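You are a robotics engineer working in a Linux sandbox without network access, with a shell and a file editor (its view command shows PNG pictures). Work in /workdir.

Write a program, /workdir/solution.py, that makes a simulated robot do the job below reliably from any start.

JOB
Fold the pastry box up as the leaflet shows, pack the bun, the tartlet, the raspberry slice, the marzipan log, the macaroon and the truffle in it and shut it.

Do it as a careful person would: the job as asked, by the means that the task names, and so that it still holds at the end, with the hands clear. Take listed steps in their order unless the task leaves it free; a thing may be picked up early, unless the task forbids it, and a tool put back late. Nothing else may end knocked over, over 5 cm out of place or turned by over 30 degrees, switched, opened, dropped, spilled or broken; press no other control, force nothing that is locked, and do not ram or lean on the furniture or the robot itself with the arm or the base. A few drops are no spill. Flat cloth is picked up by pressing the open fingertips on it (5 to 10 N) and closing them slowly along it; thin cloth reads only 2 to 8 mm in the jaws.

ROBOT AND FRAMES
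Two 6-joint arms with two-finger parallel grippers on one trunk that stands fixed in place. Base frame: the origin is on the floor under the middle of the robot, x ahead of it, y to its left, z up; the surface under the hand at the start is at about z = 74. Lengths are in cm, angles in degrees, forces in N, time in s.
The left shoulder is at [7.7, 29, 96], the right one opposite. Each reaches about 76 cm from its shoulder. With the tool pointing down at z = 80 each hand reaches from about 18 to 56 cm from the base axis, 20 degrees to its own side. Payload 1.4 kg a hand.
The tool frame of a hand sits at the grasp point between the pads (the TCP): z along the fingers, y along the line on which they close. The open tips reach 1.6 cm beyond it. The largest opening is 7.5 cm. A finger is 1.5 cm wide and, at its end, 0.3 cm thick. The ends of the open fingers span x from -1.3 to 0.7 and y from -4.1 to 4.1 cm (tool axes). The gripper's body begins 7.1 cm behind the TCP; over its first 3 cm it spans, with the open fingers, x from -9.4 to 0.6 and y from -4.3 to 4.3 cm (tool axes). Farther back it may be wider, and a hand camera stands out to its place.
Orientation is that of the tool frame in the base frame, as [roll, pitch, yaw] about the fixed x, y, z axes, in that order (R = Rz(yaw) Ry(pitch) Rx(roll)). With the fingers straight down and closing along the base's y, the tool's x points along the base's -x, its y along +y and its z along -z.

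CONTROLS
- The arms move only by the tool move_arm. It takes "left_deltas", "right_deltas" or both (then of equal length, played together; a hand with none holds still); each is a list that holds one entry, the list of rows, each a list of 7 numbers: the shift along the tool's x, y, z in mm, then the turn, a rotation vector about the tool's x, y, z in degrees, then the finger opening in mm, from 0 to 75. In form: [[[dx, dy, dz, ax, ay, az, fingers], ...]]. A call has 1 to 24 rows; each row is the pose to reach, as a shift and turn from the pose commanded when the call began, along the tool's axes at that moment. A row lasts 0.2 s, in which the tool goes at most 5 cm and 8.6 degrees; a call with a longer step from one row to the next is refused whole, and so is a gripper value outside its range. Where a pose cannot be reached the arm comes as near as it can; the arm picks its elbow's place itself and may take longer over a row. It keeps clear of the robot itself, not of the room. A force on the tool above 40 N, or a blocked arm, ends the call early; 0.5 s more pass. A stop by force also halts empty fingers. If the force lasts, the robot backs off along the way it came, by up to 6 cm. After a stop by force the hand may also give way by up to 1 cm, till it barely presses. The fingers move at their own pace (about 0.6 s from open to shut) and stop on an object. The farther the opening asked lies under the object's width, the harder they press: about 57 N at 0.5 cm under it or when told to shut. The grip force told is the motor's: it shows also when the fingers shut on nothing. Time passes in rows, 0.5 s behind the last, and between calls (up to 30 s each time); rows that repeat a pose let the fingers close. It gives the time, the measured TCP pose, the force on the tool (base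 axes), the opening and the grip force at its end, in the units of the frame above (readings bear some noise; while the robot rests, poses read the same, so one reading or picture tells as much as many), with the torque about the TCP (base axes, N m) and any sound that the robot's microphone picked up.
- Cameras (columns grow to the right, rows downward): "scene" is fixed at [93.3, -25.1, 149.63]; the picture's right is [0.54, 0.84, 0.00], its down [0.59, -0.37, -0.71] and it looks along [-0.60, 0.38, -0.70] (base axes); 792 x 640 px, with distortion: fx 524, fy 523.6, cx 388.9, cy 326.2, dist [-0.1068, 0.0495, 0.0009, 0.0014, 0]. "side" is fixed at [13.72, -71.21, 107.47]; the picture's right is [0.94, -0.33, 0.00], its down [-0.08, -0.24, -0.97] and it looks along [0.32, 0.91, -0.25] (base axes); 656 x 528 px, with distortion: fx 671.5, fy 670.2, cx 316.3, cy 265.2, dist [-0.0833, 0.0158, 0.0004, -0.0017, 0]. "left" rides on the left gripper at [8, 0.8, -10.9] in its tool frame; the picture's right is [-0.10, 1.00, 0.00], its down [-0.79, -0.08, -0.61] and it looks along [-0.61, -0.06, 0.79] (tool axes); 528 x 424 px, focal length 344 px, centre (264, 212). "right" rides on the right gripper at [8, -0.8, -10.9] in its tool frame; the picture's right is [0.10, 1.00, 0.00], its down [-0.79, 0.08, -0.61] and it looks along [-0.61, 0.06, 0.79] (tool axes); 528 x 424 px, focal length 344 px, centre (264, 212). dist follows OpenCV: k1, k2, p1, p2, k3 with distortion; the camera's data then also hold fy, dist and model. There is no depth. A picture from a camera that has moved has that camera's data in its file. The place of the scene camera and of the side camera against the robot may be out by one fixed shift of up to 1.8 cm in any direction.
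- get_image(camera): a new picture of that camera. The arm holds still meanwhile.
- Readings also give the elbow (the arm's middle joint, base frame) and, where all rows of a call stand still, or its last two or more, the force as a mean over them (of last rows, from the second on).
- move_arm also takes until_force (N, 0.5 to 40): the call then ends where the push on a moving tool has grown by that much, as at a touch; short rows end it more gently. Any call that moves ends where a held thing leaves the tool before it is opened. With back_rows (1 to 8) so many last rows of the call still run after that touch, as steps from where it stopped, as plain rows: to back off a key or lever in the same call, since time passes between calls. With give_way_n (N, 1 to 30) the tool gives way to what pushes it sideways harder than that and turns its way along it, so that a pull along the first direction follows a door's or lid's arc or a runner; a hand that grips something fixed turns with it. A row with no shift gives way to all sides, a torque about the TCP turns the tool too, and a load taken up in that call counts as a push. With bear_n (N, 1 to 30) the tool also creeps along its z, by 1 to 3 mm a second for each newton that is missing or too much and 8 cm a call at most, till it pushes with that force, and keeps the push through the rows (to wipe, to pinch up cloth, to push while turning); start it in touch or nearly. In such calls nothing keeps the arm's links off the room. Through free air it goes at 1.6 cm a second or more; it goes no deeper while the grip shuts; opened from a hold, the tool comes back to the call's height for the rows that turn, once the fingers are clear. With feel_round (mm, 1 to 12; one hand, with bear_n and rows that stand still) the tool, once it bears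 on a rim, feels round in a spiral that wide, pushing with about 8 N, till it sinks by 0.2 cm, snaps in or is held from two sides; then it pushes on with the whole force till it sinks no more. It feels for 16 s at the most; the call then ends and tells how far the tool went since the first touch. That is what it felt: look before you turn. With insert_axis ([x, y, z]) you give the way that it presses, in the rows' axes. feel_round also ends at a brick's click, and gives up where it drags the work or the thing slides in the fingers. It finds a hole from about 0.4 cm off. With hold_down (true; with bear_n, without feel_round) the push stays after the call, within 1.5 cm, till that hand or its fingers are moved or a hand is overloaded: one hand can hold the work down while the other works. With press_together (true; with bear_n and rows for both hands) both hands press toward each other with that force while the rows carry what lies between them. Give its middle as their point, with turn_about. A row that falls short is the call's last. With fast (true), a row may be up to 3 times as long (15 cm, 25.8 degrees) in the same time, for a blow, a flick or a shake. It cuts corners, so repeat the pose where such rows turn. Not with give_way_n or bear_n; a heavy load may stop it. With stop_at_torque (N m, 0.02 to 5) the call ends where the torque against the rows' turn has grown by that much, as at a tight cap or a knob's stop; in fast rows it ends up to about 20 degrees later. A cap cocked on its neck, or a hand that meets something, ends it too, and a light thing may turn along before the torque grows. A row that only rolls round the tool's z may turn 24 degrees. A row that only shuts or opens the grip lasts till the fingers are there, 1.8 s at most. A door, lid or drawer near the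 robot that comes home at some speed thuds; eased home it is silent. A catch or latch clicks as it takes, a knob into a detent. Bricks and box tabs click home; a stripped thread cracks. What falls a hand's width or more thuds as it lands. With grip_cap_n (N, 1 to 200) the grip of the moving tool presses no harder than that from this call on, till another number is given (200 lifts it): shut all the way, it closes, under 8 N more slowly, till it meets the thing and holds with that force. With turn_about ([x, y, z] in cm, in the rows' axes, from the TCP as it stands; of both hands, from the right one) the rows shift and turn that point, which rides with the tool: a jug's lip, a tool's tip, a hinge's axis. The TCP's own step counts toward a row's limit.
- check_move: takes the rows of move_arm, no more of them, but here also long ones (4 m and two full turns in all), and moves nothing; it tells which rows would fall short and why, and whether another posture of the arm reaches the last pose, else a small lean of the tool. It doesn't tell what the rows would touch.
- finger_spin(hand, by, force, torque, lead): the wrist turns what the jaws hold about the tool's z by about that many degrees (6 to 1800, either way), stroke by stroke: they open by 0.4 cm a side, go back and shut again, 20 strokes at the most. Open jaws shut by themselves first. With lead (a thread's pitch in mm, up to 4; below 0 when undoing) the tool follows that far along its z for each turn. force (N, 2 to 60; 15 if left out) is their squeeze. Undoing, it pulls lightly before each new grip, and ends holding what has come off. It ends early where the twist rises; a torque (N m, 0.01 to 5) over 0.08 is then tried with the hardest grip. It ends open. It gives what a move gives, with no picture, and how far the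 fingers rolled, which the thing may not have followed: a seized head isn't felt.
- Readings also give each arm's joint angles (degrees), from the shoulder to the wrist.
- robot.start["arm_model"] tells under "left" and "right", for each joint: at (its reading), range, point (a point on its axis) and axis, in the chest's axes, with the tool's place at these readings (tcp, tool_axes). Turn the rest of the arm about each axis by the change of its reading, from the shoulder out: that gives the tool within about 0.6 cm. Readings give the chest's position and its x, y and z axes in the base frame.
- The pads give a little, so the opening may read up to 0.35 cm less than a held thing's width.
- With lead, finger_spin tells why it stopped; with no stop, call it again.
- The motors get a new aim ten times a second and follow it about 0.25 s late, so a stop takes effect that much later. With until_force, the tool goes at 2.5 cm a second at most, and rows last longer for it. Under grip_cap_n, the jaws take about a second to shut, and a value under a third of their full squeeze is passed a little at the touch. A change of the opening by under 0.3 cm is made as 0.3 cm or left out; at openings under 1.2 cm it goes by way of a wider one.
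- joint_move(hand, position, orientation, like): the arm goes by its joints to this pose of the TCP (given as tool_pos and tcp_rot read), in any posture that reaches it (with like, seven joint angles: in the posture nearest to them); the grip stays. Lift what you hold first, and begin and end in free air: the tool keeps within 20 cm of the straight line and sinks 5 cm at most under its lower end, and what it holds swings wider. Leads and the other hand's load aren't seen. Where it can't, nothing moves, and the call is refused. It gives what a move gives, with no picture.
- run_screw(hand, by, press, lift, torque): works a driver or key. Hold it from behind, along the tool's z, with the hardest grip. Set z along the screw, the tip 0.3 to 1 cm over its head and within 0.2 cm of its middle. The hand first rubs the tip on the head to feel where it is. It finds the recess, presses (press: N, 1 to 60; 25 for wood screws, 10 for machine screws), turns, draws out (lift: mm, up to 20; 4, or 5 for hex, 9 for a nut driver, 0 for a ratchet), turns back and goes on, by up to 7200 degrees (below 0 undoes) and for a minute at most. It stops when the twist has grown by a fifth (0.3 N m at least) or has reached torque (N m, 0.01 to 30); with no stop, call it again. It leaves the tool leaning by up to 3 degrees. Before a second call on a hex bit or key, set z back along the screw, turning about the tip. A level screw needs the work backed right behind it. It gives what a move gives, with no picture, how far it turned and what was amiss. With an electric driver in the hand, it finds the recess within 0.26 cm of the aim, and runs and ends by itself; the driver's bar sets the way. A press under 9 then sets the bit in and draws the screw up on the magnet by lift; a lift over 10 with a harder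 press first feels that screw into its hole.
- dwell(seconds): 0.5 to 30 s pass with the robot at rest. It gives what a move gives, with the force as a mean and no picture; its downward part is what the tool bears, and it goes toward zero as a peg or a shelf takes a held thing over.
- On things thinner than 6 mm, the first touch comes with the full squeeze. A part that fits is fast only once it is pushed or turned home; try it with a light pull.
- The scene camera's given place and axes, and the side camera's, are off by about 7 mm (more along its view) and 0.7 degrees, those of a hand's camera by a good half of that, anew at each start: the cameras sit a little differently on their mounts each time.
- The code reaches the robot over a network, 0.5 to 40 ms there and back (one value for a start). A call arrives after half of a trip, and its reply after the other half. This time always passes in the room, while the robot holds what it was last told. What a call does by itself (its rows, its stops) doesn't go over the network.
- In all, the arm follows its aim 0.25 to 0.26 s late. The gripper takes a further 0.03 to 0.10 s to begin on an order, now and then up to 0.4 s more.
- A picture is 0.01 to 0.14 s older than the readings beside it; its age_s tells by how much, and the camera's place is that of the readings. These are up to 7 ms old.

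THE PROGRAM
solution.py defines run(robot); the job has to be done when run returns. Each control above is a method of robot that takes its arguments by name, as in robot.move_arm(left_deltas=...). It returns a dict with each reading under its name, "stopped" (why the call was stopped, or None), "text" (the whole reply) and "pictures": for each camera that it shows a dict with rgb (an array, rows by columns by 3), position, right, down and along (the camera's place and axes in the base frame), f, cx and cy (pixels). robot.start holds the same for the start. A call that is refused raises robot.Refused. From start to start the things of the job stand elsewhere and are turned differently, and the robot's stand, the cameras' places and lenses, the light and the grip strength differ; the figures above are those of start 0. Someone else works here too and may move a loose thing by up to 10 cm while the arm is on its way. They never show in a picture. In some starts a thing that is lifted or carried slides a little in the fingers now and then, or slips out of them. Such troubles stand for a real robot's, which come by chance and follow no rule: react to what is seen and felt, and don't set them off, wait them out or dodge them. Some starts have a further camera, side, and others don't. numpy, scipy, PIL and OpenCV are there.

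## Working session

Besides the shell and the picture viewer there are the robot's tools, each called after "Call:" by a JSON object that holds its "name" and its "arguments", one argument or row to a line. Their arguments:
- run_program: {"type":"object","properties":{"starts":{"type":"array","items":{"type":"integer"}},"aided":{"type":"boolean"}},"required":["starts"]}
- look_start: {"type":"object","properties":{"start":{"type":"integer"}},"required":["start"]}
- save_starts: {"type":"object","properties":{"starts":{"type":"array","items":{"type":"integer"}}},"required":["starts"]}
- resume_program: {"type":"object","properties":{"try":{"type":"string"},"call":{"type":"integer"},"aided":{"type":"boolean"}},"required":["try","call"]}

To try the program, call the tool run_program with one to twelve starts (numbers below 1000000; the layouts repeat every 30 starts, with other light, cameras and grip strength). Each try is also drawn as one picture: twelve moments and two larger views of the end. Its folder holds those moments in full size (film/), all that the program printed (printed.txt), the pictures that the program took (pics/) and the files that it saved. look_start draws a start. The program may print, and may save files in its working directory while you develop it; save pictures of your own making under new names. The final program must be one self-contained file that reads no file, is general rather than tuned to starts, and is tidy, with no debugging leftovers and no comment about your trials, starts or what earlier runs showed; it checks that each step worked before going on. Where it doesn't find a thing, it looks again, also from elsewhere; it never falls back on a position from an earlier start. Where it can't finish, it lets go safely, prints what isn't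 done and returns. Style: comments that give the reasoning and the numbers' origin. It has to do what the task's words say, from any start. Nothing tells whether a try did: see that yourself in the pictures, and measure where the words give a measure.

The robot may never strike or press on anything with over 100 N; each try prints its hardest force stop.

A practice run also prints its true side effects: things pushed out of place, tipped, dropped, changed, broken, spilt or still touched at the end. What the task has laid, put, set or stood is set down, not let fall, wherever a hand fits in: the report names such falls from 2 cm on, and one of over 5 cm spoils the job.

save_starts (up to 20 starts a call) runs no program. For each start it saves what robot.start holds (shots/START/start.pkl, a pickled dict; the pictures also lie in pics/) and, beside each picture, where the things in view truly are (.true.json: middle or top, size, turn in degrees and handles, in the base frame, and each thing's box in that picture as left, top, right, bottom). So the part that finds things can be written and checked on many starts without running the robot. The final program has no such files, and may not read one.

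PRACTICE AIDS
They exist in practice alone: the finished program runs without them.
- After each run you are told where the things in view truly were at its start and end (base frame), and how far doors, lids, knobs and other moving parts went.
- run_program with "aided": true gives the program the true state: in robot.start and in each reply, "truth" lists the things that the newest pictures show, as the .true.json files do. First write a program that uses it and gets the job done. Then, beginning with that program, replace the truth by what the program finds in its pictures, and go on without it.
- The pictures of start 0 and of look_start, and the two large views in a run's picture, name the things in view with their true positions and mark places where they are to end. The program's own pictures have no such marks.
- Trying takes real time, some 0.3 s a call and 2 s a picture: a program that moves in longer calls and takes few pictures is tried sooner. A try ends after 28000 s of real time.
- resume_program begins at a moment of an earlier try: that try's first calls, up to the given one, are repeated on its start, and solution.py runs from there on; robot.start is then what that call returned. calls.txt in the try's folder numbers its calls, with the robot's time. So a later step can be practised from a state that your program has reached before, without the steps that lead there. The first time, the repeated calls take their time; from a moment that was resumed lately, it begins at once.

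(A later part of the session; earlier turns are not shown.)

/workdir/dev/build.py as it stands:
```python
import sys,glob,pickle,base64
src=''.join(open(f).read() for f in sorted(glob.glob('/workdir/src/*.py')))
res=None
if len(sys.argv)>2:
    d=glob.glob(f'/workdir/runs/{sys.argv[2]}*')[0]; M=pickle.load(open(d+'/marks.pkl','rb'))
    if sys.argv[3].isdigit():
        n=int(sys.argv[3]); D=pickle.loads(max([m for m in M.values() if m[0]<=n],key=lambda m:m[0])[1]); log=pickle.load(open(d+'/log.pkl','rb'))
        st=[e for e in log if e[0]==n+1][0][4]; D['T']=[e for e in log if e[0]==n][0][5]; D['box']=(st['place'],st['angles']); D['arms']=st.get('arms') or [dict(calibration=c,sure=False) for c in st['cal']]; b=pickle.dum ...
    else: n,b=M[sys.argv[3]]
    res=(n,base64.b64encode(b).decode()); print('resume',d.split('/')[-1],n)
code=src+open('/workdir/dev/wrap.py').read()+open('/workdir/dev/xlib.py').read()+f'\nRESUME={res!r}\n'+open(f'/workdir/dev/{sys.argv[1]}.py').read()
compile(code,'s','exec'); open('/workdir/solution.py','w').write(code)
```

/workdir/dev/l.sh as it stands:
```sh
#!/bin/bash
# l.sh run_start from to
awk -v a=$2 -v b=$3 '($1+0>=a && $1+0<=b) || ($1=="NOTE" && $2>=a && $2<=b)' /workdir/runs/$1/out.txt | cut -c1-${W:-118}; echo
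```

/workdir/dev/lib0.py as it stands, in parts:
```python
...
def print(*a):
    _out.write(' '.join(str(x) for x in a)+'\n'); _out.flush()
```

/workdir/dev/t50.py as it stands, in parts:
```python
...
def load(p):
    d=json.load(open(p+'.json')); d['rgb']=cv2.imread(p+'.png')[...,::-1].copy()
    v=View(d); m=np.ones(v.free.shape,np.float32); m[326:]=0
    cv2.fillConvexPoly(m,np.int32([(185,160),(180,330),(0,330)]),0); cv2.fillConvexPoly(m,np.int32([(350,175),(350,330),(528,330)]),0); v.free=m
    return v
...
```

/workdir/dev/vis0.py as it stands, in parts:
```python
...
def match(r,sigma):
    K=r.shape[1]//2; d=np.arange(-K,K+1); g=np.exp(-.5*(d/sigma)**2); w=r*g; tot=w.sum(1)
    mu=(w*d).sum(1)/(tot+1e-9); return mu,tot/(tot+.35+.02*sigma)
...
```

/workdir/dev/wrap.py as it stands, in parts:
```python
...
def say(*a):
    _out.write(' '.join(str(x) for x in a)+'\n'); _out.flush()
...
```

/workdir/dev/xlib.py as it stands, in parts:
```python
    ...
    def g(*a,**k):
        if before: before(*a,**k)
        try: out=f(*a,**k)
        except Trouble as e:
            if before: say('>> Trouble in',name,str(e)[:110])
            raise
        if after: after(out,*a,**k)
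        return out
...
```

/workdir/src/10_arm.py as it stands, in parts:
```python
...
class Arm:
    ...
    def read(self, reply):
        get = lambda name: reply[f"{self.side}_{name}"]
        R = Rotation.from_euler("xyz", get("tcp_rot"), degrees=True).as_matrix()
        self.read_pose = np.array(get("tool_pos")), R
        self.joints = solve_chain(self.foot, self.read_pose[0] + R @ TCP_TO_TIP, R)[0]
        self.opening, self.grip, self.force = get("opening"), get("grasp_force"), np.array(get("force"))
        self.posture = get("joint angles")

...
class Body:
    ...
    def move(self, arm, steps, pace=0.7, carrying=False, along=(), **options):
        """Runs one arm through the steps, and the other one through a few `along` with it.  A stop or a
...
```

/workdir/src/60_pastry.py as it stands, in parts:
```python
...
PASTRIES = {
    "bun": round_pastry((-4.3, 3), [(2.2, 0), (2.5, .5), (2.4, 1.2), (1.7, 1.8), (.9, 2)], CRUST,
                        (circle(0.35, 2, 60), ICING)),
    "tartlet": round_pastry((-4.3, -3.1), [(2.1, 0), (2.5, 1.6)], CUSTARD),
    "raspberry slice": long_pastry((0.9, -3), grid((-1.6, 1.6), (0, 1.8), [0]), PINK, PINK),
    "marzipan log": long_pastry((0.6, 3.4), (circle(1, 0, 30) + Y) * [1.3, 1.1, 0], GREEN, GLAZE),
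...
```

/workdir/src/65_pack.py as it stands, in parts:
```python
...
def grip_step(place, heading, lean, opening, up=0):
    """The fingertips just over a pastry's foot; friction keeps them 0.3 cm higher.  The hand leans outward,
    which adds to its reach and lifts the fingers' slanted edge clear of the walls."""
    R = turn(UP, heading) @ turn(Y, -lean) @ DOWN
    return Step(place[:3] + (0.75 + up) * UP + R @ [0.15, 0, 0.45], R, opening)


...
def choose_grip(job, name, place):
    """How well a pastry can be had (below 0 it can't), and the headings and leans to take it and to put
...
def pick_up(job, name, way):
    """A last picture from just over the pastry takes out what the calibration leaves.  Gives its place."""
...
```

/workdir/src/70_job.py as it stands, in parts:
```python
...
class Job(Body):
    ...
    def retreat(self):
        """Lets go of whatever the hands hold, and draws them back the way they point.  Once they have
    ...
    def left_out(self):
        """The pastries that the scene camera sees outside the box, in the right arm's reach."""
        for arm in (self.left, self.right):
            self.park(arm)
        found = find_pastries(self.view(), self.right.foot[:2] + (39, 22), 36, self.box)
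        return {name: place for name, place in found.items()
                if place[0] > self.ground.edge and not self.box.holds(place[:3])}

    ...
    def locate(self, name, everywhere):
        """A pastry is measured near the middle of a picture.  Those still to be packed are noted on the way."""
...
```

```bash
cd /workdir && cat dev/x14.py; cat runs/095_start77/out.txt | cut -c1-140 | tail -70; cat dev/xlib.py | head -90; python - <<'EOF'
import pickle
L=pickle.load(open('/workdir/runs/096_start2018/log.pkl','rb'))
for e in L:
    if e[0] in (693,694): print(e[0],{k:v for k,v in e[2].items() if 'deltas' not in k},len(e[2]['right_deltas'][0]),e[3]['text'][:600])
EOF
```

```text
def main(job):
    global GENTLE_GRIP
    r=job.robot; job.pastries=job.left_out(); arm=job.right
    name='raspberry slice'
    for _ in range(3):
        try:
            place=job.locate(name,everywhere=True); w,take,put=choose_grip(job,name,place); GENTLE_GRIP=2; place=pick_up(job,name,take); break
        except Trouble as e: say('>>',e); job.retreat()
    at=lambda o,up=0: grip_step(place,*take,o,up)
    for cap in (2,1,2,1.5,2.5,3.5,5,7,9,12,20):
        job.move(arm,[at(5)]*4); job.move(arm,[at(0)],grip_cap_n=cap); a=(arm.opening,arm.grip)
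        job.move(arm,[at(0)]*6); b=(arm.opening,arm.grip); job.move(arm,[at(0)]*6,grip_cap_n=1); c=(arm.opening,arm.grip)
        job.view(arm); say('>> X',cap,a,b,c,{k:v for k,v in r.T[name].items() if k!='name'})
    job.move(arm,[at(5)]*4+[at(5,5)])
668 r 11.2,-60.8,19.17 z-3,-15 o7.50 g0 f6,1,2
670 r 12.6,-46.6,19.37 z1,-15 o7.50 g0 f3,1,2
672 r 8.9,-33.2,19.28 z4,-14 o7.50 g0 f-1,0,1
>> P 673 ras 
>> grip 0.98 [341.  22.] (90, 22)
674 r 9.8,-30.6,14.75 z21,-6 o7.50 g0 f-1,1,2
675 r 9.9,-30.5,6.11 z21,-7 o7.50 g0 f-0,0,3
676 r 9.5,-30.7,5.59 z21,-7 o7.50 g0 f-3,-1,-0
678 r 9.6,-30.6,3.80 z21,-7 o5.50 g0 f-3,-1,2
679 r 9.4,-30.7,3.40 z21,-7 o5.50 g0 f-1,-1,-1
680 r 9.5,-30.6,1.21 z21,-7 o5.50 g0 f-2,-2,2
681 r 9.4,-30.5,1.13 z21,-7 o2.72 g5 f-1,-1,1
>> P pick  o2.7
682 r 9.5,-30.6,1.07 z21,-7 o5.00 g0 f1,1,0
683 r 9.4,-30.6,1.05 z21,-7 o2.78 g4 f-2,-1,1
684 r 9.4,-30.6,1.05 z21,-7 o2.76 g3 f-2,-1,1
685 r 9.4,-30.6,1.05 z21,-7 o2.76 g3 f-2,-1,1
>> X 2 (2.78, 3.9) (2.76, 3.2) (2.76, 3.4) {'centre': [43.7, -13.2, 75.7], 'size': [5.4, 3.2, 1.8], 'yaw': 161.0, 'tilt': 0, 'foot_top_z': [
687 r 9.4,-30.6,1.05 z21,-7 o4.96 g0 f0,0,0
688 r 9.4,-30.6,1.06 z21,-7 o2.68 g4 f0,-0,0
689 r 9.4,-30.6,1.06 z21,-7 o2.68 g4 f0,-0,1
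690 r 9.4,-30.6,1.06 z21,-7 o2.68 g4 f0,-0,1
>> X 1 (2.68, 4.3) (2.68, 4.4) (2.68, 4.4) {'centre': [43.8, -13.2, 75.7], 'size': [5.4, 3.2, 1.8], 'yaw': 161.0, 'tilt': 0, 'foot_top_z': [
692 r 9.4,-30.6,1.06 z21,-7 o4.98 g0 f1,0,0
693 r 9.5,-30.7,1.07 z21,-7 o2.78 g4 f-0,-0,0
694 r 9.4,-30.6,1.07 z21,-7 o2.76 g3 f-0,-0,1
695 r 9.4,-30.6,1.07 z21,-7 o2.76 g3 f0,0,1
>> X 2 (2.78, 4.4) (2.76, 3.1) (2.76, 2.8) {'centre': [43.8, -13.1, 75.7], 'size': [5.4, 3.2, 1.8], 'yaw': 161.0, 'tilt': 0, 'foot_top_z': [
697 r 9.4,-30.6,1.07 z21,-7 o4.96 g0 f0,-0,0
698 r 9.4,-30.6,1.08 z21,-7 o2.76 g5 f-0,-0,0
699 r 9.4,-30.6,1.08 z21,-7 o2.72 g4 f0,-0,1
700 r 9.4,-30.6,1.08 z21,-7 o2.72 g3 f-0,-0,1
>> X 1.5 (2.76, 5.0) (2.72, 4.4) (2.72, 3.3) {'centre': [43.8, -13.2, 75.7], 'size': [5.4, 3.2, 1.8], 'yaw': 161.0, 'tilt': 0, 'foot_top_z':
702 r 9.4,-30.6,1.08 z21,-7 o5.02 g0 f-0,-0,0
703 r 9.5,-30.6,1.07 z21,-7 o2.88 g2 f0,-0,0
704 r 9.5,-30.6,1.07 z21,-7 o2.88 g2 f1,1,1
705 r 9.5,-30.6,1.07 z21,-7 o2.88 g2 f1,0,1
>> X 2.5 (2.88, 1.9) (2.88, 2.0) (2.88, 1.6) {'centre': [43.9, -13.1, 75.7], 'size': [5.4, 3.2, 1.8], 'yaw': 161.0, 'tilt': 0, 'foot_top_z':
707 r 9.4,-30.6,1.02 z21,-7 o4.98 g0 f-0,-0,0
708 r 9.4,-30.6,1.03 z21,-7 o2.84 g2 f0,0,0
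709 r 9.4,-30.6,1.03 z21,-7 o2.54 g7 f-0,-0,1
710 r 9.4,-30.5,1.05 z21,-7 o2.56 g5 f0,0,0
>> X 3.5 (2.84, 2.4) (2.54, 6.9) (2.56, 5.4) {'centre': [43.9, -13.2, 75.7], 'size': [5.4, 3.2, 1.8], 'yaw': 161.0, 'tilt': 0, 'foot_top_z':
712 r 9.4,-30.6,1.05 z21,-7 o4.96 g0 f0,0,0
713 r 9.4,-30.6,1.05 z21,-7 o2.62 g4 f-0,-0,1
714 r 9.4,-30.6,1.05 z21,-7 o2.64 g4 f0,-0,1
715 r 9.4,-30.6,1.05 z21,-7 o2.64 g4 f0,-0,1
>> X 5 (2.62, 4.5) (2.64, 4.5) (2.64, 4.0) {'centre': [44.0, -13.2, 75.7], 'size': [5.4, 3.2, 1.8], 'yaw': 161.0, 'tilt': 0, 'foot_top_z': [
717 r 9.4,-30.6,1.05 z21,-7 o5.02 g0 f-0,-0,1
718 r 9.5,-30.6,1.09 z21,-7 o2.44 g10 f0,-0,0
719 r 9.4,-30.6,1.07 z21,-7 o2.38 g7 f1,1,1
720 r 9.4,-30.5,1.12 z21,-7 o2.46 g6 f1,0,1
>> X 7 (2.44, 10.4) (2.38, 7.4) (2.46, 6.0) {'centre': [44.0, -13.2, 75.7], 'size': [5.4, 3.2, 1.8], 'yaw': 161.0, 'tilt': 0, 'foot_top_z': 
722 r 9.5,-30.6,1.11 z21,-7 o4.96 g0 f-1,-0,0
723 r 9.5,-30.6,1.15 z21,-7 o2.44 g7 f0,0,0
724 r 9.5,-30.6,1.14 z21,-7 o2.42 g7 f-0,0,0
725 r 9.5,-30.7,1.13 z21,-7 o2.16 g6 f1,1,1
>> X 9 (2.44, 6.7) (2.42, 6.7) (2.16, 6.0) {'centre': [44.1, -13.2, 75.7], 'size': [5.4, 3.2, 1.8], 'yaw': 161.0, 'tilt': 0, 'foot_top_z': [
727 r 9.5,-30.6,1.14 z21,-7 o4.98 g0 f0,0,-0
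728 r 9.6,-30.6,1.17 z21,-7 o2.16 g8 f0,0,0
729 r 9.6,-30.6,1.19 z21,-7 o2.04 g10 f1,1,1
730 r 9.6,-30.6,1.23 z21,-7 o2.04 g6 f1,1,1
>> X 12 (2.16, 7.7) (2.04, 10.0) (2.04, 5.7) {'centre': [44.2, -13.1, 75.7], 'size': [5.4, 3.2, 1.8], 'yaw': 161.0, 'tilt': 1, 'foot_top_z':
732 r 9.6,-30.6,1.19 z21,-7 o5.04 g0 f1,1,0
733 r 9.6,-30.7,1.23 z21,-7 o1.82 g14 f-0,0,0
734 r 9.5,-30.6,1.24 z21,-7 o1.62 g15 f-0,-0,1
735 r 9.6,-30.7,1.22 z21,-7 o1.68 g5 f0,0,0
>> X 20 (1.82, 14.1) (1.62, 15.4) (1.68, 5.2) {'centre': [44.2, -13.2, 75.7], 'size': [5.4, 3.2, 1.8], 'yaw': 161.0, 'tilt': 1, 'foot_top_z'
737 r 9.3,-30.8,5.82 z20,-7 o4.98 g0 f2,1,-2
END 737 1757.8
# tracing of the real program
def _trace(owner,name,after=None,before=None):
    f=owner[name] if isinstance(owner,dict) else getattr(owner,name)
    def g(*a,**k):
        if before: before(*a,**k)
        try: out=f(*a,**k)
        except Trouble as e:
            if before: say('>> Trouble in',name,str(e)[:110])
            raise
        if after: after(out,*a,**k)
        return out
    if isinstance(owner,dict): owner[name]=g
    else: setattr(owner,name,g)
def _short(a): return ' '.join((f'H{x.point[0]:.0f},{x.point[1]:.0f}f{x.flip}' if isinstance(x,Hinge) else f'{x:.0f}' if isinstance(x,float) else x.side if isinstance(x,Arm) else str(x)) for x in a)
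for _n in('pinch_up','overfold','flatten','fold_ear','hold_down','scoop_hook','lift_front','raise_front','lock_front','lift_lid','raise_back','shut_lid'):
    _trace(globals(),_n,before=lambda job,*a,_n=_n,**k: say('>>',job.robot.n,_n,_short(a)))
_LAST=[None]
_trace(globals(),'make_out',after=lambda out,*a: _LAST.__setitem__(0,out))
def _looked(out,job,*g):
    r=job.robot; names=[n for x in g for n in x[-1]]; f=_LAST[0]
    if 'pastry box' not in r.T: return say('>>',r.n,'look',job.box.place,*[f'{SHORT[n]}={job.box.angles[n]:.0f}' for n in names],f's{f.support:.2f}')
    b=r.box(); e=job.box.place-b.place; e[2]=wrap(e[2])
    say('>>',r.n,'look @%.1f,%.1f,%.0f err %.1f,%.1f,%.1f'%(*job.box.place,*e),*[f'{SHORT[n]}={job.box.angles[n]:.0f}/{b.angles[n]:.0f}' for n in NAMES[1:] if n in names or abs(job.box.angles[n]-b.angles[n])>6],f's{f.support:.2f}')
    if 'wall top' in names and len(names)==1: b.angles['wall top']+=b.angles['inner wall']
    if TRUE_ANGLES: job.box.angles.update({n:b.angles[n] for n in names})
_trace(Job,'look',after=_looked)
_trace(Job,'slide',before=lambda job,h,a,path: say('>>',job.robot.n,'slide',_short([h]),path[-1].round(0),len(path)))
_trace(globals(),'plan_slide',after=lambda out,*a: say('>> plan %.2f'%out[0]))
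_trace(globals(),'comfort',after=lambda out,g,b,p,n: len(p)==1 and out[0][0]<.55 and say('>> comfort %.2f'%out[0][0]))
_trace(Job,'calibrate',after=lambda out,job,arm,d: say('>>',job.robot.n,'cal',arm.side,out,arm.calibration[:9].round(1)))
_trace(globals(),'solve_calibration',after=lambda out,arm,s,*a: say('>> mis',out[2].round(1)))
_trace(Job,'approach',before=lambda *a: None)
def _bear(out,job):
    r=job.robot
    if 'pastry box' in r.T: r.offset=job.box.place-r.box().place; r.offset[2]=wrap(r.offset[2])
    say('>> bearings',job.box.place,r.offset,'edge',job.ground.edge)
_trace(Job,'get_bearings',after=_bear)
def _true(job,n):
    t=job.robot.T.get(n); return None if t is None else np.r_[t['centre'][:2]+job.robot.offset[:2],t['foot_top_z'][0],t['yaw']]
def _perr(job,n,p):
    t=_true(job,n)
    if t is None or p is None: return ''
    e=p-t; e[3]=wrap(2*e[3])/2*(n in LONG); k=job.robot.T[n]['tilt']
    return ('e%.1f,%.1f'%tuple(e[:2]) if abs(e[:2]).max()>.65 else '')+(' z%.1f'%e[2] if abs(e[2])>.25 else '')+(' a%.0f'%e[3] if abs(e[3])>10 else '')+(' tilt%d'%k if k>5 else '')
_trace(Job,'locate',after=lambda out,job,n,**k: say('>> P',job.robot.n,n[:3],'?' if out is None else ('in ' if job.box.holds(out[:3]) else '')+_perr(job,n,out)))
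_trace(globals(),'choose_grip',after=lambda out,job,n,p: say('>> grip %.2f'%out[0],out[1] and np.round(out[1]),out[2]) or out[0]<.6 and say('>> P grip%.1f'%out[0]))
_trace(globals(),'pick_up',after=lambda out,job,n,w: say('>> P pick',_perr(job,n,out),'o%.1f'%job.right.opening),before=lambda *a:None)
_trace(globals(),'carry',before=lambda *a:None)
_trace(globals(),'set_down',before=lambda *a:None)
_trace(Job,'box_has_stayed',after=lambda out,job: out or say('>> P BOX MOVED'))
TRUE_ANGLES=False
STAGES=dict(bearings=lambda j:j.get_bearings(),sides=lambda j:j.fold_sides(),rcal=lambda j:j.calibrate_right(),ears=lambda j:j.fold_ears(),hook=lambda j:j.crease_hook(),front=lambda j:j.fold_front(),
  wings=lambda j:[j.fold_flap(n,86) for n in('left lid wing','right lid wing')],flap=lambda j:j.fold_flap('lid flap',74),back=lambda j:j.fold_back(),pack=lambda j:[j.pack(n) for n in PASTRIES]+[j.pack_strays()],shut=lambda j:j.shut())
def stages(job,a,b):
    k=list(STAGES)
    for n in k[k.index(a):k.index(b)+1]: STAGES[n](job); job.robot.mark(n)
693 {'grip_cap_n': 2} 1 t: 1762.8
left_tool_pos: [24.54, 45.79, 97.74]
left_tcp_rot: [178.3, -0.7, -139.3]
left_force: [-0.1, 0.6, 0.1]
left_mean force: [-0.16, -0.35, 0.1]
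left_wrist_torque: [0.0, 0.01, 0.02]
left_opening: 0.0
left_grasp_force: 39.1
left_joint angles: [-39.5, 4.0, 0.0, 101.2, 75.5, 91.7, 1.2]
left_elbow: [9.0, 32.4, 122.29]
right_tool_pos: [43.46, -3.88, 77.36]
right_tcp_rot: [179.8, 26.2, -113.5]
right_force: [-3.7, -2.9, 1.7]
right_mean force: [0.35, -0.12, 0.49]
right_wrist_torque: [-0.01, -0.01, 0.04]
right_opening: 2.67
right_grasp_force: 5.3
right_joint angles: [32.4, 41.7, 0.0, 97.6, 18.6, 75
694 {} 15 t: 1767.1
left_tool_pos: [24.54, 45.79, 97.74]
left_tcp_rot: [178.3, -0.7, -139.3]
left_force: [-0.2, -0.3, 0.3]
left_mean force: [-0.18, -0.35, 0.07]
left_wrist_torque: [0.01, 0.03, 0.0]
left_opening: 0.0
left_grasp_force: 39.1
left_joint angles: [-39.5, 4.0, 0.0, 101.2, 75.5, 91.7, 1.2]
left_elbow: [9.0, 32.4, 122.29]
right_tool_pos: [36.02, 14.62, 82.89]
right_tcp_rot: [-180.0, 26.0, -90.4]
right_force: [-7.6, -10.6, -0.9]
right_mean force: [-1.35, -2.51, -0.5]
right_wrist_torque: [0.06, -0.05, -0.04]
right_opening: 2.05
right_grasp_force: 16.3
right_joint angles: [54.0, 54.6, 0.0, 59.8, 44
```

```bash
cd /workdir && grep -h "Trouble in carry\|Trouble in set_down" runs/*/out.txt | cut -c1-100 | sed 's/row [0-9]*/row N/' | sort | uniq -c | sort -rn | head; cat > dev/x15.py <<'EOF'
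def main(job):
    r=job.robot; job.pastries=job.left_out(); arm=job.right; r.verbose=False
    for name in ('raspberry slice','tartlet','marzipan log','bun'):
        for _ in range(3):
            try:
                place=job.locate(name,everywhere=True); w,take,put=choose_grip(job,name,place); place=pick_up(job,name,take); break
            except Trouble as e: say('>>',e); job.retreat()
        at=lambda o,up=0: grip_step(place,*take,o,up); W=PASTRIES[name].width
        trials=[(2,0,.1),(2,0,.1),(2,0,.2),(3.5,0,.1),(3.5,0,.1),(3.5,0,.05),(2,2.75,None),(3.5,2.75,None),(3.5,2.85,None),(200,2.85,None),(3.5,2.75,None)] if 'slice' in name else [(2,0,.1),(3.5,0,.1),(2,0,.2)]
        for cap,first,less in trials:
            job.move(arm,[at(W+1.6)]*4); job.move(arm,[at(first)],grip_cap_n=cap); out=[(arm.opening,arm.grip)]
            hold=first if less is None else arm.opening-less
            for steps in ([at(hold)]*3,[at(hold,3),at(hold,1.2)]*4,[at(hold,3),at(hold,1.2)]*4,[at(hold,0)]*2):
                try: job.move(arm,steps,0.3,carrying=True)
                except Trouble as e: say('>>',e)
                out.append((arm.opening,arm.grip)+(round(r.T[name]['foot_top_z'][0]-74.8,1),))
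            say('>> X',name[:4],cap,first,less,*out)
        job.move(arm,[at(W+1.6)]*4+[at(W+1.6,5)])
EOF
python dev/build.py x15 096_start2018 back
```

```text
     11 >> Trouble in carry stopped in row N (right hand): the held thing left the tool; the commanded pose 
      3 >> Trouble in carry the pastry has slipped out
      1 >> Trouble in carry stopped in row N (right hand): the held thing left the tool; the commanded pose
resume 096_start2018 644
```

Call:
{"name": "resume_program", "arguments": {
  "try": "096_start2018",
  "call": 644,
  "aided": true
}}

```text
start 2018: the program ran to its end; ended at 2011 s after 171 calls; force stops 1, the hardest at 40 N; side effects: none; picture: runs/097_start2018/film.png
truly, at the start (base frame, cm): pastry box middle [34.6, 22.0, 74.1], turned -97.0 degrees; bun middle [52.1, -7.3, 75.8], turned -111.0 degrees; pastry box inside top [34.7, 22.0, 74.3], turned -97.0 degrees; tartlet middle [48.7, -16.2, 75.6], turned -111.0 degrees; raspberry slice middle [44.2, -4.2, 75.7], turned -111.0 degrees; marzipan log middle [40.7, -13.2, 75.9], turned -111.0 degrees; macaroon middle [36.2, -1.2, 75.9], turned -111.0 degrees; truffle middle [32.8, -10.1, 75.9], turned -111.0 degrees; pastry box right side middle [33.2, 10.6, 74.1], turned to 0.0 degrees (shut 90.0, open 0.0); pastry box right front ear middle [22.5, 11.9, 74.1], turned to -0.0 degrees (shut 90.0, open 0.0); pastry box front wall middle [24.0, 23.3, 74.1], turned to -0.0 degrees (shut 90.0, open 0.0); pastry box wall top middle [21.3, 23.7, 74.1], turned to -0.0 degrees (shut 90.0, open 0.0); pastry box inner wall middle [18.7, 24.0, 74.1], turned to 0.0 degrees (shut 90.0, open 0.0); pastry box right back ear middle [43.6, 9.3, 74.1], turned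 to 0.0 degrees (shut 90.0, open 0.0); pastry box back wall middle [45.1, 20.8, 74.1], turned to -0.0 degrees (shut 90.0, open 0.0); pastry box left side middle [35.9, 33.5, 74.1], turned to 0.0 degrees (shut 90.0, open 0.0)
truly, at the end (base frame, cm): pastry box middle [35.6, 17.4, 74.1], turned 2.0 degrees; bun middle [52.0, -7.3, 75.8], turned -111.0 degrees; pastry box inside top [35.6, 17.6, 74.3], turned 2.0 degrees; tartlet middle [48.6, -16.5, 75.6], turned -112.0 degrees; raspberry slice middle [44.2, -4.5, 75.7], turned -111.0 degrees; marzipan log middle [40.8, -13.3, 75.9], turned -111.0 degrees; macaroon middle [36.2, -1.2, 75.9], turned -111.0 degrees; truffle middle [32.8, -10.1, 75.9], turned -111.0 degrees; pastry board middle [42.4, -8.7, 74.4], turned -111.0 degrees; pastry box lid flap middle [34.8, 37.6, 90.8], turned to 78.7 degrees (shut 90.0, open 0.0); pastry box left lid wing middle [26.3, 32.4, 84.8], turned to 90.4 degrees (shut 90.0, open 0.0); pastry box right front ear middle [42.1, 9.9, 76.5], turned to 89.6 degrees (shut 90.0, open 0.0); pastry box lid middle [34.9, 34.0, 83.4], turned to 7.2 degrees (shut 90.0, open 0.0); pastry box wall top middle [35.9, 9.6, 79.0], turned to 81.0 degrees (shut 90.0, open 0.0); pastry box front wall middle [36.0, 9.3, 76.6], turned to 89.5 degrees (shut 90.0, open 0.0); pastry box inner wall middle [35.9, 10.0, 76.7], turned to 98.0 degrees (shut 90.0, open 0.0)
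truly, parts that move: pastry box right side turns from 90 (shut) to 0 (open) degrees: 0 at the start, 0 to 138.5 on the way, 90.5 at the end; pastry box right front ear turns from 90 (shut) to 0 (open) degrees: -0 at the start, -5.8 to 149.2 on the way, 89.6 at the end; pastry box front wall turns from 90 (shut) to 0 (open) degrees: -0 at the start, -2.8 to 90.8 on the way, 89.5 at the end; pastry box wall top turns from 90 (shut) to 0 (open) degrees: -0 at the start, -0.2 to 106.4 on the way, 81 at the end; pastry box inner wall turns from 90 (shut) to 0 (open) degrees: 0 at the start, -3.3 to 108.8 on the way, 98 at the end; pastry box right back ear turns from 90 (shut) to 0 (open) degrees: 0 at the start, -6 to 152.6 on the way, 90 at the end; pastry box back wall turns from 90 (shut) to 0 (open) degrees: -0 at the start, -1.2 to 43.3 on the way, 43.3 at the end; pastry box left side turns from 90 (shut) to 0 (open) degrees: 0 at the start, 0 to 139.2 on the way, 89.5 at the end
```

```bash
cd /workdir; grep ">> X\|!!\|Trouble\|NOTE" runs/097_start2018/out.txt | cut -c1-200
```

```text
>> X rasp 2 0 0.1 (2.67, 5.1) (2.67, 5.3, 0.0) (2.67, 4.3, 1.5) (2.67, 4.8, 1.5) (2.67, 4.4, 0.1)
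>> X rasp 2 0 0.1 (2.9, 2.2) (2.9, 1.6, 0.0) (2.9, 1.8, 1.6) (2.9, 1.6, 1.5) (2.9, 2.0, 0.1)
>> X rasp 2 0 0.2 (2.74, 6.3) (2.71, 4.0, 0.0) (2.71, 4.2, 1.6) (2.71, 4.1, 1.5) (2.71, 4.0, 0.0)
>> X rasp 3.5 0 0.1 (2.64, 5.9) (2.64, 5.3, 0.0) (2.64, 5.3, 1.5) (2.64, 5.6, 1.6) (2.64, 5.2, 0.1)
   NOTE 683 stopped in row 1 (right hand): the held thing left the tool; the commanded pose is now the measured one
>> X rasp 3.5 0 0.1 (2.97, 2.2) (2.94, 2.9, 0.0) (2.9, 1.7, 1.5) (2.9, 1.5, 1.5) (2.9, 2.0, 0.1)
>> X rasp 3.5 0 0.05 (2.61, 5.6) (2.61, 6.0, 0.0) (2.61, 6.0, 1.5) (2.61, 6.1, 1.5) (2.61, 5.5, 0.0)
>> X rasp 2 2.75 None (2.94, 1.0) (2.94, 1.2, 0.0) (2.94, 1.7, 1.5) (2.94, 1.8, 1.5) (2.94, 1.5, 0.1)
   NOTE 700 stopped in row 1 (right hand): the held thing left the tool; the commanded pose is now the measured one
>> X rasp 3.5 2.75 None (2.67, 4.9) (2.67, 5.2, 0.0) (2.67, 4.7, 1.4) (2.67, 4.2, 1.5) (2.67, 4.7, 0.0)
   NOTE 707 stopped in row 1 (right hand): the held thing left the tool; the commanded pose is now the measured one
>> X rasp 3.5 2.85 None (2.9, 2.0) (2.9, 1.9, 0.0) (2.9, 2.0, 1.5) (2.9, 2.3, 1.4) (2.9, 2.1, 0.0)
   NOTE 714 stopped in row 1 (right hand): the held thing left the tool; the commanded pose is now the measured one
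>> X rasp 200 2.85 None (2.74, 3.4) (2.74, 3.6, 0.0) (2.74, 4.0, 1.6) (2.74, 4.0, 1.7) (2.74, 3.4, 0.1)
   NOTE 721 stopped in row 1 (right hand): the held thing left the tool; the commanded pose is now the measured one
>> X rasp 3.5 2.75 None (2.67, 5.0) (2.67, 5.2, 0.0) (2.64, 4.7, 1.5) (2.64, 5.4, 1.3) (2.64, 5.3, 0.0)
>> X tart 2 0 0.1 (4.75, 4.8) (4.75, 4.8, 0.0) (4.75, 4.7, 1.4) (4.75, 4.8, 1.3) (4.75, 4.6, 0.0)
>> X tart 3.5 0 0.1 (4.75, 4.3) (4.75, 4.9, 0.0) (4.75, 5.3, 1.3) (4.75, 4.5, 1.3) (4.75, 5.0, 0.0)
>> X tart 2 0 0.2 (4.82, 3.0) (4.82, 2.6, 0.0) (4.82, 2.7, 1.5) (4.82, 3.2, 1.4) (4.82, 2.9, 0.1)
>> X marz 2 0 0.1 (2.44, 6.1) (2.44, 6.2, 0.0) (2.44, 5.9, 1.4) (2.44, 6.2, 1.4) (2.44, 5.5, 0.0)
>> X marz 3.5 0 0.1 (2.44, 5.5) (2.44, 5.5, 0.0) (2.44, 4.8, 1.3) (2.44, 5.3, 1.4) (2.44, 5.4, 0.0)
>> X marz 2 0 0.2 (2.44, 5.8) (2.44, 6.3, 0.0) (2.44, 5.9, 1.4) (2.44, 6.0, 1.4) (2.44, 5.7, 0.1)
>> X bun 2 0 0.1 (4.29, 5.4) (4.22, 3.7, 0.0) (4.22, 3.1, 1.6) (4.22, 3.0, 1.7) (4.22, 2.7, 0.3)
>> X bun 3.5 0 0.1 (4.42, 11.7) (4.26, 3.7, 0.0) (4.26, 2.7, 1.5) (4.26, 2.7, 1.5) (4.26, 3.4, 0.0)
>> X bun 2 0 0.2 (4.26, 5.0) (4.22, 2.9, 0.0) (4.22, 3.1, 1.3) (4.22, 3.4, 1.5) (4.22, 3.3, 0.0)
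```

```bash
cd /workdir && python - <<'EOF'
import pickle
L=pickle.load(open('/workdir/runs/097_start2018/log.pkl','rb'))
for e in L:
    if e[1]=='move_arm' and (676<=e[0]<=686 or 696<=e[0]<=709): print(e[0],e[2].get('grip_cap_n'),len(e[2]['right_deltas'][0]),[round(x,1) for x in e[2]['right_deltas'][0][0]],e[3]['right_opening'],e[3]['right_grasp_force'],e[3]['stopped'] and e[3]['stopped'][:30],e[3]['t'])
EOF
```

```text
676 3.5 1 [0.0, 0.0, 0.0, 0.0, 0.0, 0.0, 0.0] 2.64 5.9 None 1719.2
677 None 3 [0.0, 0.0, 0.0, 0.0, 0.0, 0.0, 25.4] 2.64 5.3 None 1720.4
678 None 17 [-4.4, 0.1, -9.0, 0.0, 0.0, 0.0, 25.4] 2.64 5.3 None 1724.3
679 None 16 [-3.9, 0.1, -8.1, 0.0, 0.0, 0.0, 25.4] 2.64 5.6 None 1728.1
680 None 2 [5.2, -0.1, 10.8, -0.0, 0.0, 0.0, 25.4] 2.64 5.2 None 1729.0
681 None 4 [0.0, 0.0, 0.0, 0.0, 0.0, 0.0, 48.0] 4.85 0.1 None 1730.6
682 3.5 1 [0.0, 0.0, 0.0, 0.0, 0.0, 0.0, 0.0] 2.97 2.2 None 1732.5
683 None 3 [0.0, 0.0, 0.0, 0.0, 0.0, 0.0, 28.7] 2.94 2.9 stopped in row 1 (right hand): 1733.0
684 None 17 [-4.1, -0.1, -8.6, 0.1, -0.0, 0.0, 28.7] 2.9 1.7 None 1736.9
685 None 16 [-3.9, 0.1, -8.1, 0.0, 0.0, 0.0, 28.7] 2.9 1.5 None 1740.7
686 None 2 [5.2, -0.1, 10.8, -0.0, 0.0, 0.0, 28.7] 2.9 2.0 None 1741.6
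696 None 17 [-4.4, 0.1, -9.0, 0.0, 0.0, 0.0, 27.5] 2.94 1.7 None 1764.0
697 None 16 [-3.9, 0.1, -8.1, 0.0, 0.0, 0.0, 27.5] 2.94 1.8 None 1767.8
698 None 2 [5.2, -0.1, 10.8, -0.0, 0.0, 0.0, 27.5] 2.94 1.5 None 1768.7
699 None 4 [0.0, 0.0, 0.0, 0.0, 0.0, 0.0, 48.0] 4.85 0.0 None 1770.3
700 3.5 1 [0.0, 0.0, 0.0, 0.0, 0.0, 0.0, 27.5] 2.67 4.2 stopped in row 1 (right hand): 1772.5
701 3.5 1 [0.7, -0.5, 1.7, -0.1, 0.1, 0.0, 27.5] 2.67 4.9 None 1773.2
702 None 3 [0.0, 0.0, 0.0, 0.0, 0.0, 0.0, 27.5] 2.67 5.2 None 1774.4
703 None 17 [-4.4, 0.1, -9.0, 0.0, 0.0, 0.0, 27.5] 2.67 4.7 None 1778.3
704 None 16 [-3.9, 0.1, -8.1, 0.0, 0.0, 0.0, 27.5] 2.67 4.2 None 1782.1
705 None 2 [5.2, -0.1, 10.8, -0.0, 0.0, 0.0, 27.5] 2.67 4.7 None 1783.0
706 None 4 [0.0, 0.0, 0.0, 0.0, 0.0, 0.0, 48.0] 4.75 0.1 None 1784.6
707 3.5 1 [0.0, 0.0, 0.0, 0.0, 0.0, 0.0, 28.5] 2.61 5.2 stopped in row 1 (right hand): 1786.9
708 3.5 1 [1.4, 0.2, 1.0, -0.0, 0.1, 0.1, 28.5] 2.9 2.0 None 1788.2
709 None 3 [0.0, 0.0, 0.0, 0.0, 0.0, 0.0, 28.5] 2.9 1.9 None 1789.4
```

```bash
cd /workdir && cat > dev/t57.py <<'EOF'
import glob,re,sys
for f in sorted(glob.glob('/workdir/runs/0[7-9]*/out.txt')):
    L=open(f).read().split('\n'); name=None; i=0
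    for i,l in enumerate(L):
        m=re.match(r'>> P \d+ (\w+)',l)
        if m: name=m[1]
        if l.startswith('>> P pick'):
            seq=[]
            for x in L[i-1:i+12]:
                s=re.match(r'(\d+) r \S+,\S+,(\S+) z\S+ o(\S+) g(\S+)',x)
                if s:
                    if seq and isinstance(seq[0],tuple) and float(s[3])>seq[0][0]+.35: break
                    seq.append((float(s[3]),int(s[4])))
                elif 'left the tool' in x and x.startswith('   NOTE'): seq.append('LEFT')
                elif 'Trouble' in x: break
            os_=[s[0] for s in seq if isinstance(s,tuple)]
            if os_ and (os_[0]-min(os_)>0.2 or 'LEFT' in seq): print(f.split('/')[-2],name,seq)
EOF
python dev/t57.py; grep -c ">> P pick" runs/0[7-9]*/out.txt | awk -F: '{s+=$2} END {print s}'
```

```text
073_start41 bun [(4.55, 2), (4.21, 3), (4.21, 4), (4.21, 4)]
081_start33 bun [(4.56, 7), (4.14, 4), (4.14, 4), (4.12, 4)]
081_start38 bun [(4.46, 2), (4.14, 4), (4.14, 4)]
081_start39 bun [(4.4, 4), 'LEFT', (1.46, 0)]
081_start39 bun [(4.56, 2), (4.2, 3), (4.2, 3), (4.2, 4), (4.19, 3)]
081_start43 bun [(4.4, 4), 'LEFT', (1.47, 0)]
081_start53 bun [(4.5, 8), (4.06, 4), (4.06, 5), (4.06, 4)]
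081_start53 tar [(4.76, 4), 'LEFT', (2.31, 0)]
081_start54 bun [(4.39, 4), (4.01, 6), (4.01, 5)]
081_start56 ras [(2.85, 2), (2.48, 7), (2.48, 6)]
082_start60 bun [(4.56, 1), (4.21, 3), (4.21, 3), (4.21, 3), (4.21, 3)]
082_start66 bun [(4.39, 5), (3.99, 5), (3.99, 6), (3.99, 6), (3.99, 6)]
082_start66 ras [(2.88, 2), (2.58, 6), (2.58, 7), (2.58, 7)]
082_start75 bun [(4.43, 6), 'LEFT', (1.22, 0)]
082_start75 bun [(4.41, 6), 'LEFT', (1.45, 0)]
082_start75 ras [(3.04, 3), 'LEFT', (0.0, 44)]
082_start75 ras [(2.88, 15), (2.52, 8), (2.52, 8), (2.52, 6)]
082_start76 bun [(4.43, 5), 'LEFT', (2.53, 0)]
082_start76 bun [(4.35, 4), 'LEFT', (2.42, 0)]
082_start76 mac [(3.3, 5), 'LEFT', (0.0, 10)]
082_start79 bun [(4.22, 5), 'LEFT', (1.06, 0)]
082_start79 bun [(4.45, 2), (4.1, 4), (4.1, 4)]
082_start79 ras [(2.74, 20), (2.39, 7), (2.43, 7)]
096_start2010 bun [(4.42, 6), (4.02, 5), (4.02, 4), (4.02, 6)]
096_start2016 bun [(4.42, 4), (4.03, 5), (4.03, 5), (4.0, 5)]
096_start2017 bun [(4.38, 4), (4.02, 5), (4.02, 6), (4.02, 5)]
096_start2018 ras [(2.67, 5), (2.05, 16), (2.01, 5)]
096_start2021 bun [(4.45, 6), (3.95, 6), (3.95, 6), (3.95, 6), (3.95, 6)]
096_start2025 ras [(3.01, 3), 'LEFT', (0.19, 0)]
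214
```

```bash
cd /workdir && grep -n "NOTE\|>>\|!!" runs/096_start2012/out.txt | awk -F: '$1>330' | cut -d: -f2- | cut -c1-190 | head -70; W=130 bash dev/l.sh 096_start2012 352 425
```

```text
>> 348 look @38.7,22.6,-3 err 0.1,-0.1,-0.1 F=46/47 T=59/56 I=-2/-0 s0.92
>> 348 hold_down left (-1, 0, 2, 28)
>> 352 lock_front (-1, 30)
   NOTE 365 stopped in row 5 (left hand): the force on the tool passed its limit at 40 N (the readings are from after the stop); the commanded pose is now the measured one
>> Trouble in lock_front stopped in row 5 (left hand): the force on the tool passed its limit at 40 N (the readings are from after the 
>> 377 look @38.4,22.6,-4 err 0.0,-0.1,-0.6 F=47/52 T=67/63 I=29/27 s0.84
>> 377 hold_down left (-1, 0, 2, 28)
>> 382 lock_front (-1, 30)
   NOTE 390 stopped in row 4 (right hand): the held thing left the tool; the commanded pose is now the measured one
   NOTE 391 stopped in row 5 (right hand): the held thing left the tool; the commanded pose is now the measured one
   NOTE 393 stopped in row 5 (right hand): the held thing left the tool; the commanded pose is now the measured one
   NOTE 405 heard: click, click
>> 419 look @39.2,22.6,-3 err 0.8,-0.1,0.5 F=94/90 T=47/80 I=-6/99 rS=82/89 lS=80/89 s0.67
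>> 419 hold_down left (-1, 0, 2, 28)
>> 424 lock_front (-1, 30)
>> 459 look @38.5,22.5,-5 err -0.0,-0.2,-0.6 F=91/90 T=74/80 I=99/98 s0.86
>> 459 hold_down left (-1, 0, 2, 28)
>> 464 lock_front (-1, 30)
>> 490 look @38.5,22.4,-4 err -0.0,-0.3,-0.6 F=92/90 T=74/81 I=100/98 s0.81
>> 490 hold_down left (-1, 0, 2, 28)
>> 495 lock_front (-1, 30)
>> 521 look @38.4,22.4,-5 err 0.0,-0.2,-0.6 F=91/90 T=74/82 I=100/97 s0.85
>> 521 hold_down left (-1, 0, 2, 28)
>> 526 lock_front (-1, 30)
>> 552 look @38.4,22.3,-4 err 0.0,-0.3,-0.5 F=93/89 T=78/82 I=104/97 s0.80
>> 552 hold_down left (-1, 0, 2, 28)
>> 557 lock_front (-1, 30)
>> 583 look @38.4,22.3,-4 err -0.0,-0.2,-0.5 F=91/90 T=76/82 I=101/97 s0.84
>> 583 hold_down left (-1, 0, 2, 28)
>> 588 lock_front (-1, 30)
>> 614 look @38.4,22.3,-5 err -0.0,-0.2,-0.7 F=91/90 T=73/82 I=100/97 s0.86
>> 614 hold_down left (-1, 0, 2, 28)
>> 619 lock_front (-1, 30)
>> 645 look @38.4,22.2,-5 err -0.0,-0.2,-0.7 F=92/89 T=79/82 I=104/97 s0.84
>> 645 hold_down left (-1, 0, 2, 28)
>> Trouble in approach the box seems to have been moved
>> Trouble in hold_down the box seems to have been moved
>> 653 look @38.4,22.2,-5 err 0.0,-0.2,-0.7 F=91/89 T=73/82 I=99/97 s0.85
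!! GiveUp the front wall isn't locked
352 l -2.4,2.3,-0.05 z0,-26 o0.00 g46 f-2,-0,20
353 r -0.4,-11.5,10.27 z31,38 o7.49 g0 f-0,0,2 @38.7,22.8,-1.9 t0
355 r -0.6,-11.5,7.58 z31,38 o7.49 g0 f2,2,2
356 r -0.7,-9.7,4.42 z30,38 o7.49 g0 f-3,-2,2
357 r -0.4,-6.4,6.20 z31,47 o7.49 g0 f-1,-3,4 F=91 rFE=99 lFE=101
358 r -0.5,-6.7,5.49 z31,47 o6.83 g1 f-3,-7,4 F=89 rFE=95 lFE=98
359 r -0.7,-6.4,3.45 z30,25 o5.42 g0 f1,-1,4 F=91 T=85.8 I=8 rFE=98 lS=89 lFE=104
360 r -0.8,-6.2,3.10 z29,18 o4.88 g1 f-3,-8,6 T=92.2 I=12 rFE=96 lS=92 lFE=101
361 r -1.3,-6.4,3.36 z29,34 o6.04 g1 f3,3,-0 F=83 T=91.0 I=5 rFE=89 lS=89 lFE=89
362 r -1.5,-6.1,3.04 z28,26 o5.46 g1 f-1,-5,2 F=89 T=93.3 I=7 rFE=95 lS=90 lFE=95
363 r -1.6,-6.1,2.26 z28,15 o4.80 g1 f0,-5,5 F=90 T=98.2 I=21 rFE=93 lS=92 lFE=93
364 r -1.6,-6.3,1.07 z27,3 o3.78 g3 f-2,-8,5 I=43 rFE=92 lFE=92
   NOTE 365 stopped in row 5 (left hand): the force on the tool passed its limit at 40 N (the readings are from after the stop); t
365 r -1.5,-6.8,0.59 z27,0 o3.16 g2 f2,2,-0 F=88 T=96.9 I=54 rFE=90 lS=90 lFE=90
366 r -3.2,-7.1,7.46 z26,0 o7.49 g0 f1,0,-1 F=52 T=63 I=27 lS=80 lFE=88 @38.4,22.7,-3.9 t0
367 l -2.4,4.2,7.51 z-0,-28 o0.00 g0 f3,1,-2
368 r -3.2,-7.1,13.17 z26,0 o7.49 g0 f-2,-7,-2
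369 r -3.1,-7.0,13.63 z26,1 o7.49 g0 f-6,-13,-3
370 r -9.3,-69.0,21.72 z-0,-0 o0.00 g46 f2,-1,2
371 l -2.4,4.1,13.15 z-1,-28 o0.00 g0 f-2,-1,-2
372 l -2.5,4.2,13.33 z-1,-28 o0.00 g0 f1,1,1
373 l 1.3,3.4,16.74 z-3,-14 o0.00 g0 f2,0,-0 rFE=89
375 l -6.2,-8.4,17.31 z2,4 o0.00 g0 f4,-2,2
376 l -6.2,-15.3,16.94 z9,10 o0.00 g0 f2,-0,-0
378 l -2.1,2.1,7.66 z-0,-28 o0.00 g0 f0,-0,2
380 l -2.3,2.2,2.33 z-0,-28 o0.00 g0 f-1,-1,2
381 l -2.6,2.1,1.97 z-0,-28 o0.00 g0 f-4,-2,0
382 l -2.2,2.6,-0.02 z-0,-27 o0.00 g0 f3,1,19
383 r -0.2,-11.3,10.40 z30,38 o7.49 g0 f-0,1,5
385 r -0.4,-11.1,7.56 z30,39 o7.49 g0 f-1,-3,4
386 r -0.4,-9.4,4.49 z30,39 o7.49 g0 f-2,-3,2
387 r -0.2,-6.3,6.30 z30,48 o7.49 g0 f-1,-6,4 F=91 T=54 I=26 rFE=99 lS=81 lFE=107
388 r -0.4,-6.0,3.68 z30,18 o4.95 g1 f-4,-12,4 T=60 I=44 rFE=96 lS=86 lFE=101
389 r -0.5,-5.9,3.59 z30,16 o4.72 g3 f-3,-8,4 F=91 T=65.3 I=43 rFE=95 lS=87 lFE=98
   NOTE 390 stopped in row 4 (right hand): the held thing left the tool; the commanded pose is now the measured one
390 r -0.3,-6.5,3.35 z30,10 o4.29 g1 f2,1,-0 F=86 T=77.7 rFE=89 lFE=89
   NOTE 391 stopped in row 5 (right hand): the held thing left the tool; the commanded pose is now the measured one
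391 l -2.5,2.0,0.44 z-1,-28 o0.00 g0 f1,0,1 T=85.8 I=40 lS=89
391 r -0.3,-6.6,3.12 z30,6 o3.98 g1 f1,0,-0
392 l -2.2,2.4,-0.06 z0,-27 o0.00 g0 f-2,0,22 F=91 T=88.0 rFE=93 lFE=93
392 r -0.4,-6.1,2.68 z29,4 o3.98 g2 f0,-5,5
   NOTE 393 stopped in row 5 (right hand): the held thing left the tool; the commanded pose is now the measured one
393 r -0.4,-6.7,1.57 z29,-0 o3.08 g2 f2,1,0 T=97.2 I=52 rFE=92 lS=90 lFE=92
394 l -2.2,2.6,-0.04 z0,-27 o0.00 g0 f1,2,20
394 r -0.6,-6.6,1.33 z29,0 o3.12 g3 f-3,-9,7
395 r -0.7,-6.9,0.84 z29,0 o2.57 g13 f-1,-7,10 F=90 T=96.5 I=61 rFE=90 lFE=90
396 r -0.5,-7.8,1.23 z29,-0 o0.86 g40 f1,2,-2 T=70.9 I=109.3 lS=88
397 r -0.5,-7.9,1.23 z29,-0 o0.86 g41 f1,1,-2
398 r -0.5,-7.9,1.16 z29,-0 o0.86 g40 f5,10,3
399 r -0.5,-7.9,1.09 z29,-0 o0.86 g40 f-4,-11,4 T=71.7 I=108.5
400 r -0.5,-7.5,6.72 z29,31 o0.00 g46 f3,6,-2 T=69.7
401 r -0.6,-7.4,6.75 z29,31 o0.00 g45 f1,2,-0
402 r -0.5,-5.8,2.38 z29,1 o6.01 g0 f1,1,1
403 r -0.5,-7.9,1.90 z30,-1 o0.82 g60 f3,6,1 T=66.6 I=113.3
404 r -0.5,-7.9,1.89 z30,-1 o0.90 g10 f-0,-2,0
   NOTE 405 heard: click, click
405 r -0.6,-7.9,1.61 z30,-0 o0.94 g12 f-3,-7,6 T=80.3 I=100.1
406 r -0.5,-7.8,1.67 z30,-0 o0.94 g11 f3,7,4
407 r -0.7,-7.5,6.70 z29,31 o0.00 g44 f2,4,-0 I=98.8
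408 r -0.7,-7.5,6.82 z30,31 o0.00 g43 f2,4,-2
409 r -0.7,-7.4,11.14 z29,31 o0.00 g44 f0,-1,-1 rBE=90
410 r -0.8,-7.5,11.42 z29,31 o0.00 g43 f-2,-6,-1
411 r -9.6,-68.7,21.44 z-0,-0 o0.00 g44 f-0,-0,-1 rS=89
412 l -2.8,2.2,7.34 z-0,-28 o0.00 g0 f4,1,-2
413 l -2.9,2.2,11.57 z-1,-28 o0.00 g0 f-0,-1,-2
414 l -2.9,2.2,11.55 z-1,-28 o0.00 g0 f1,-0,-1
415 l 1.0,3.6,16.67 z-3,-14 o0.00 g0 f-1,1,-2
417 l -5.5,-8.0,17.54 z-1,4 o0.00 g0 f2,0,-1
418 l -4.2,-16.5,17.17 z6,12 o0.00 g0 f6,-3,0
420 l -1.4,2.0,7.92 z1,-28 o0.00 g0 f0,-0,2
422 l -1.6,2.0,2.35 z0,-28 o0.00 g0 f1,0,3
423 l -1.9,2.0,2.14 z-0,-28 o0.00 g0 f-2,-2,0
424 l -1.7,2.5,-0.03 z0,-27 o0.00 g0 f-3,-0,22
425 r 0.7,-9.6,10.56 z30,39 o7.49 g0 f0,-2,3
```

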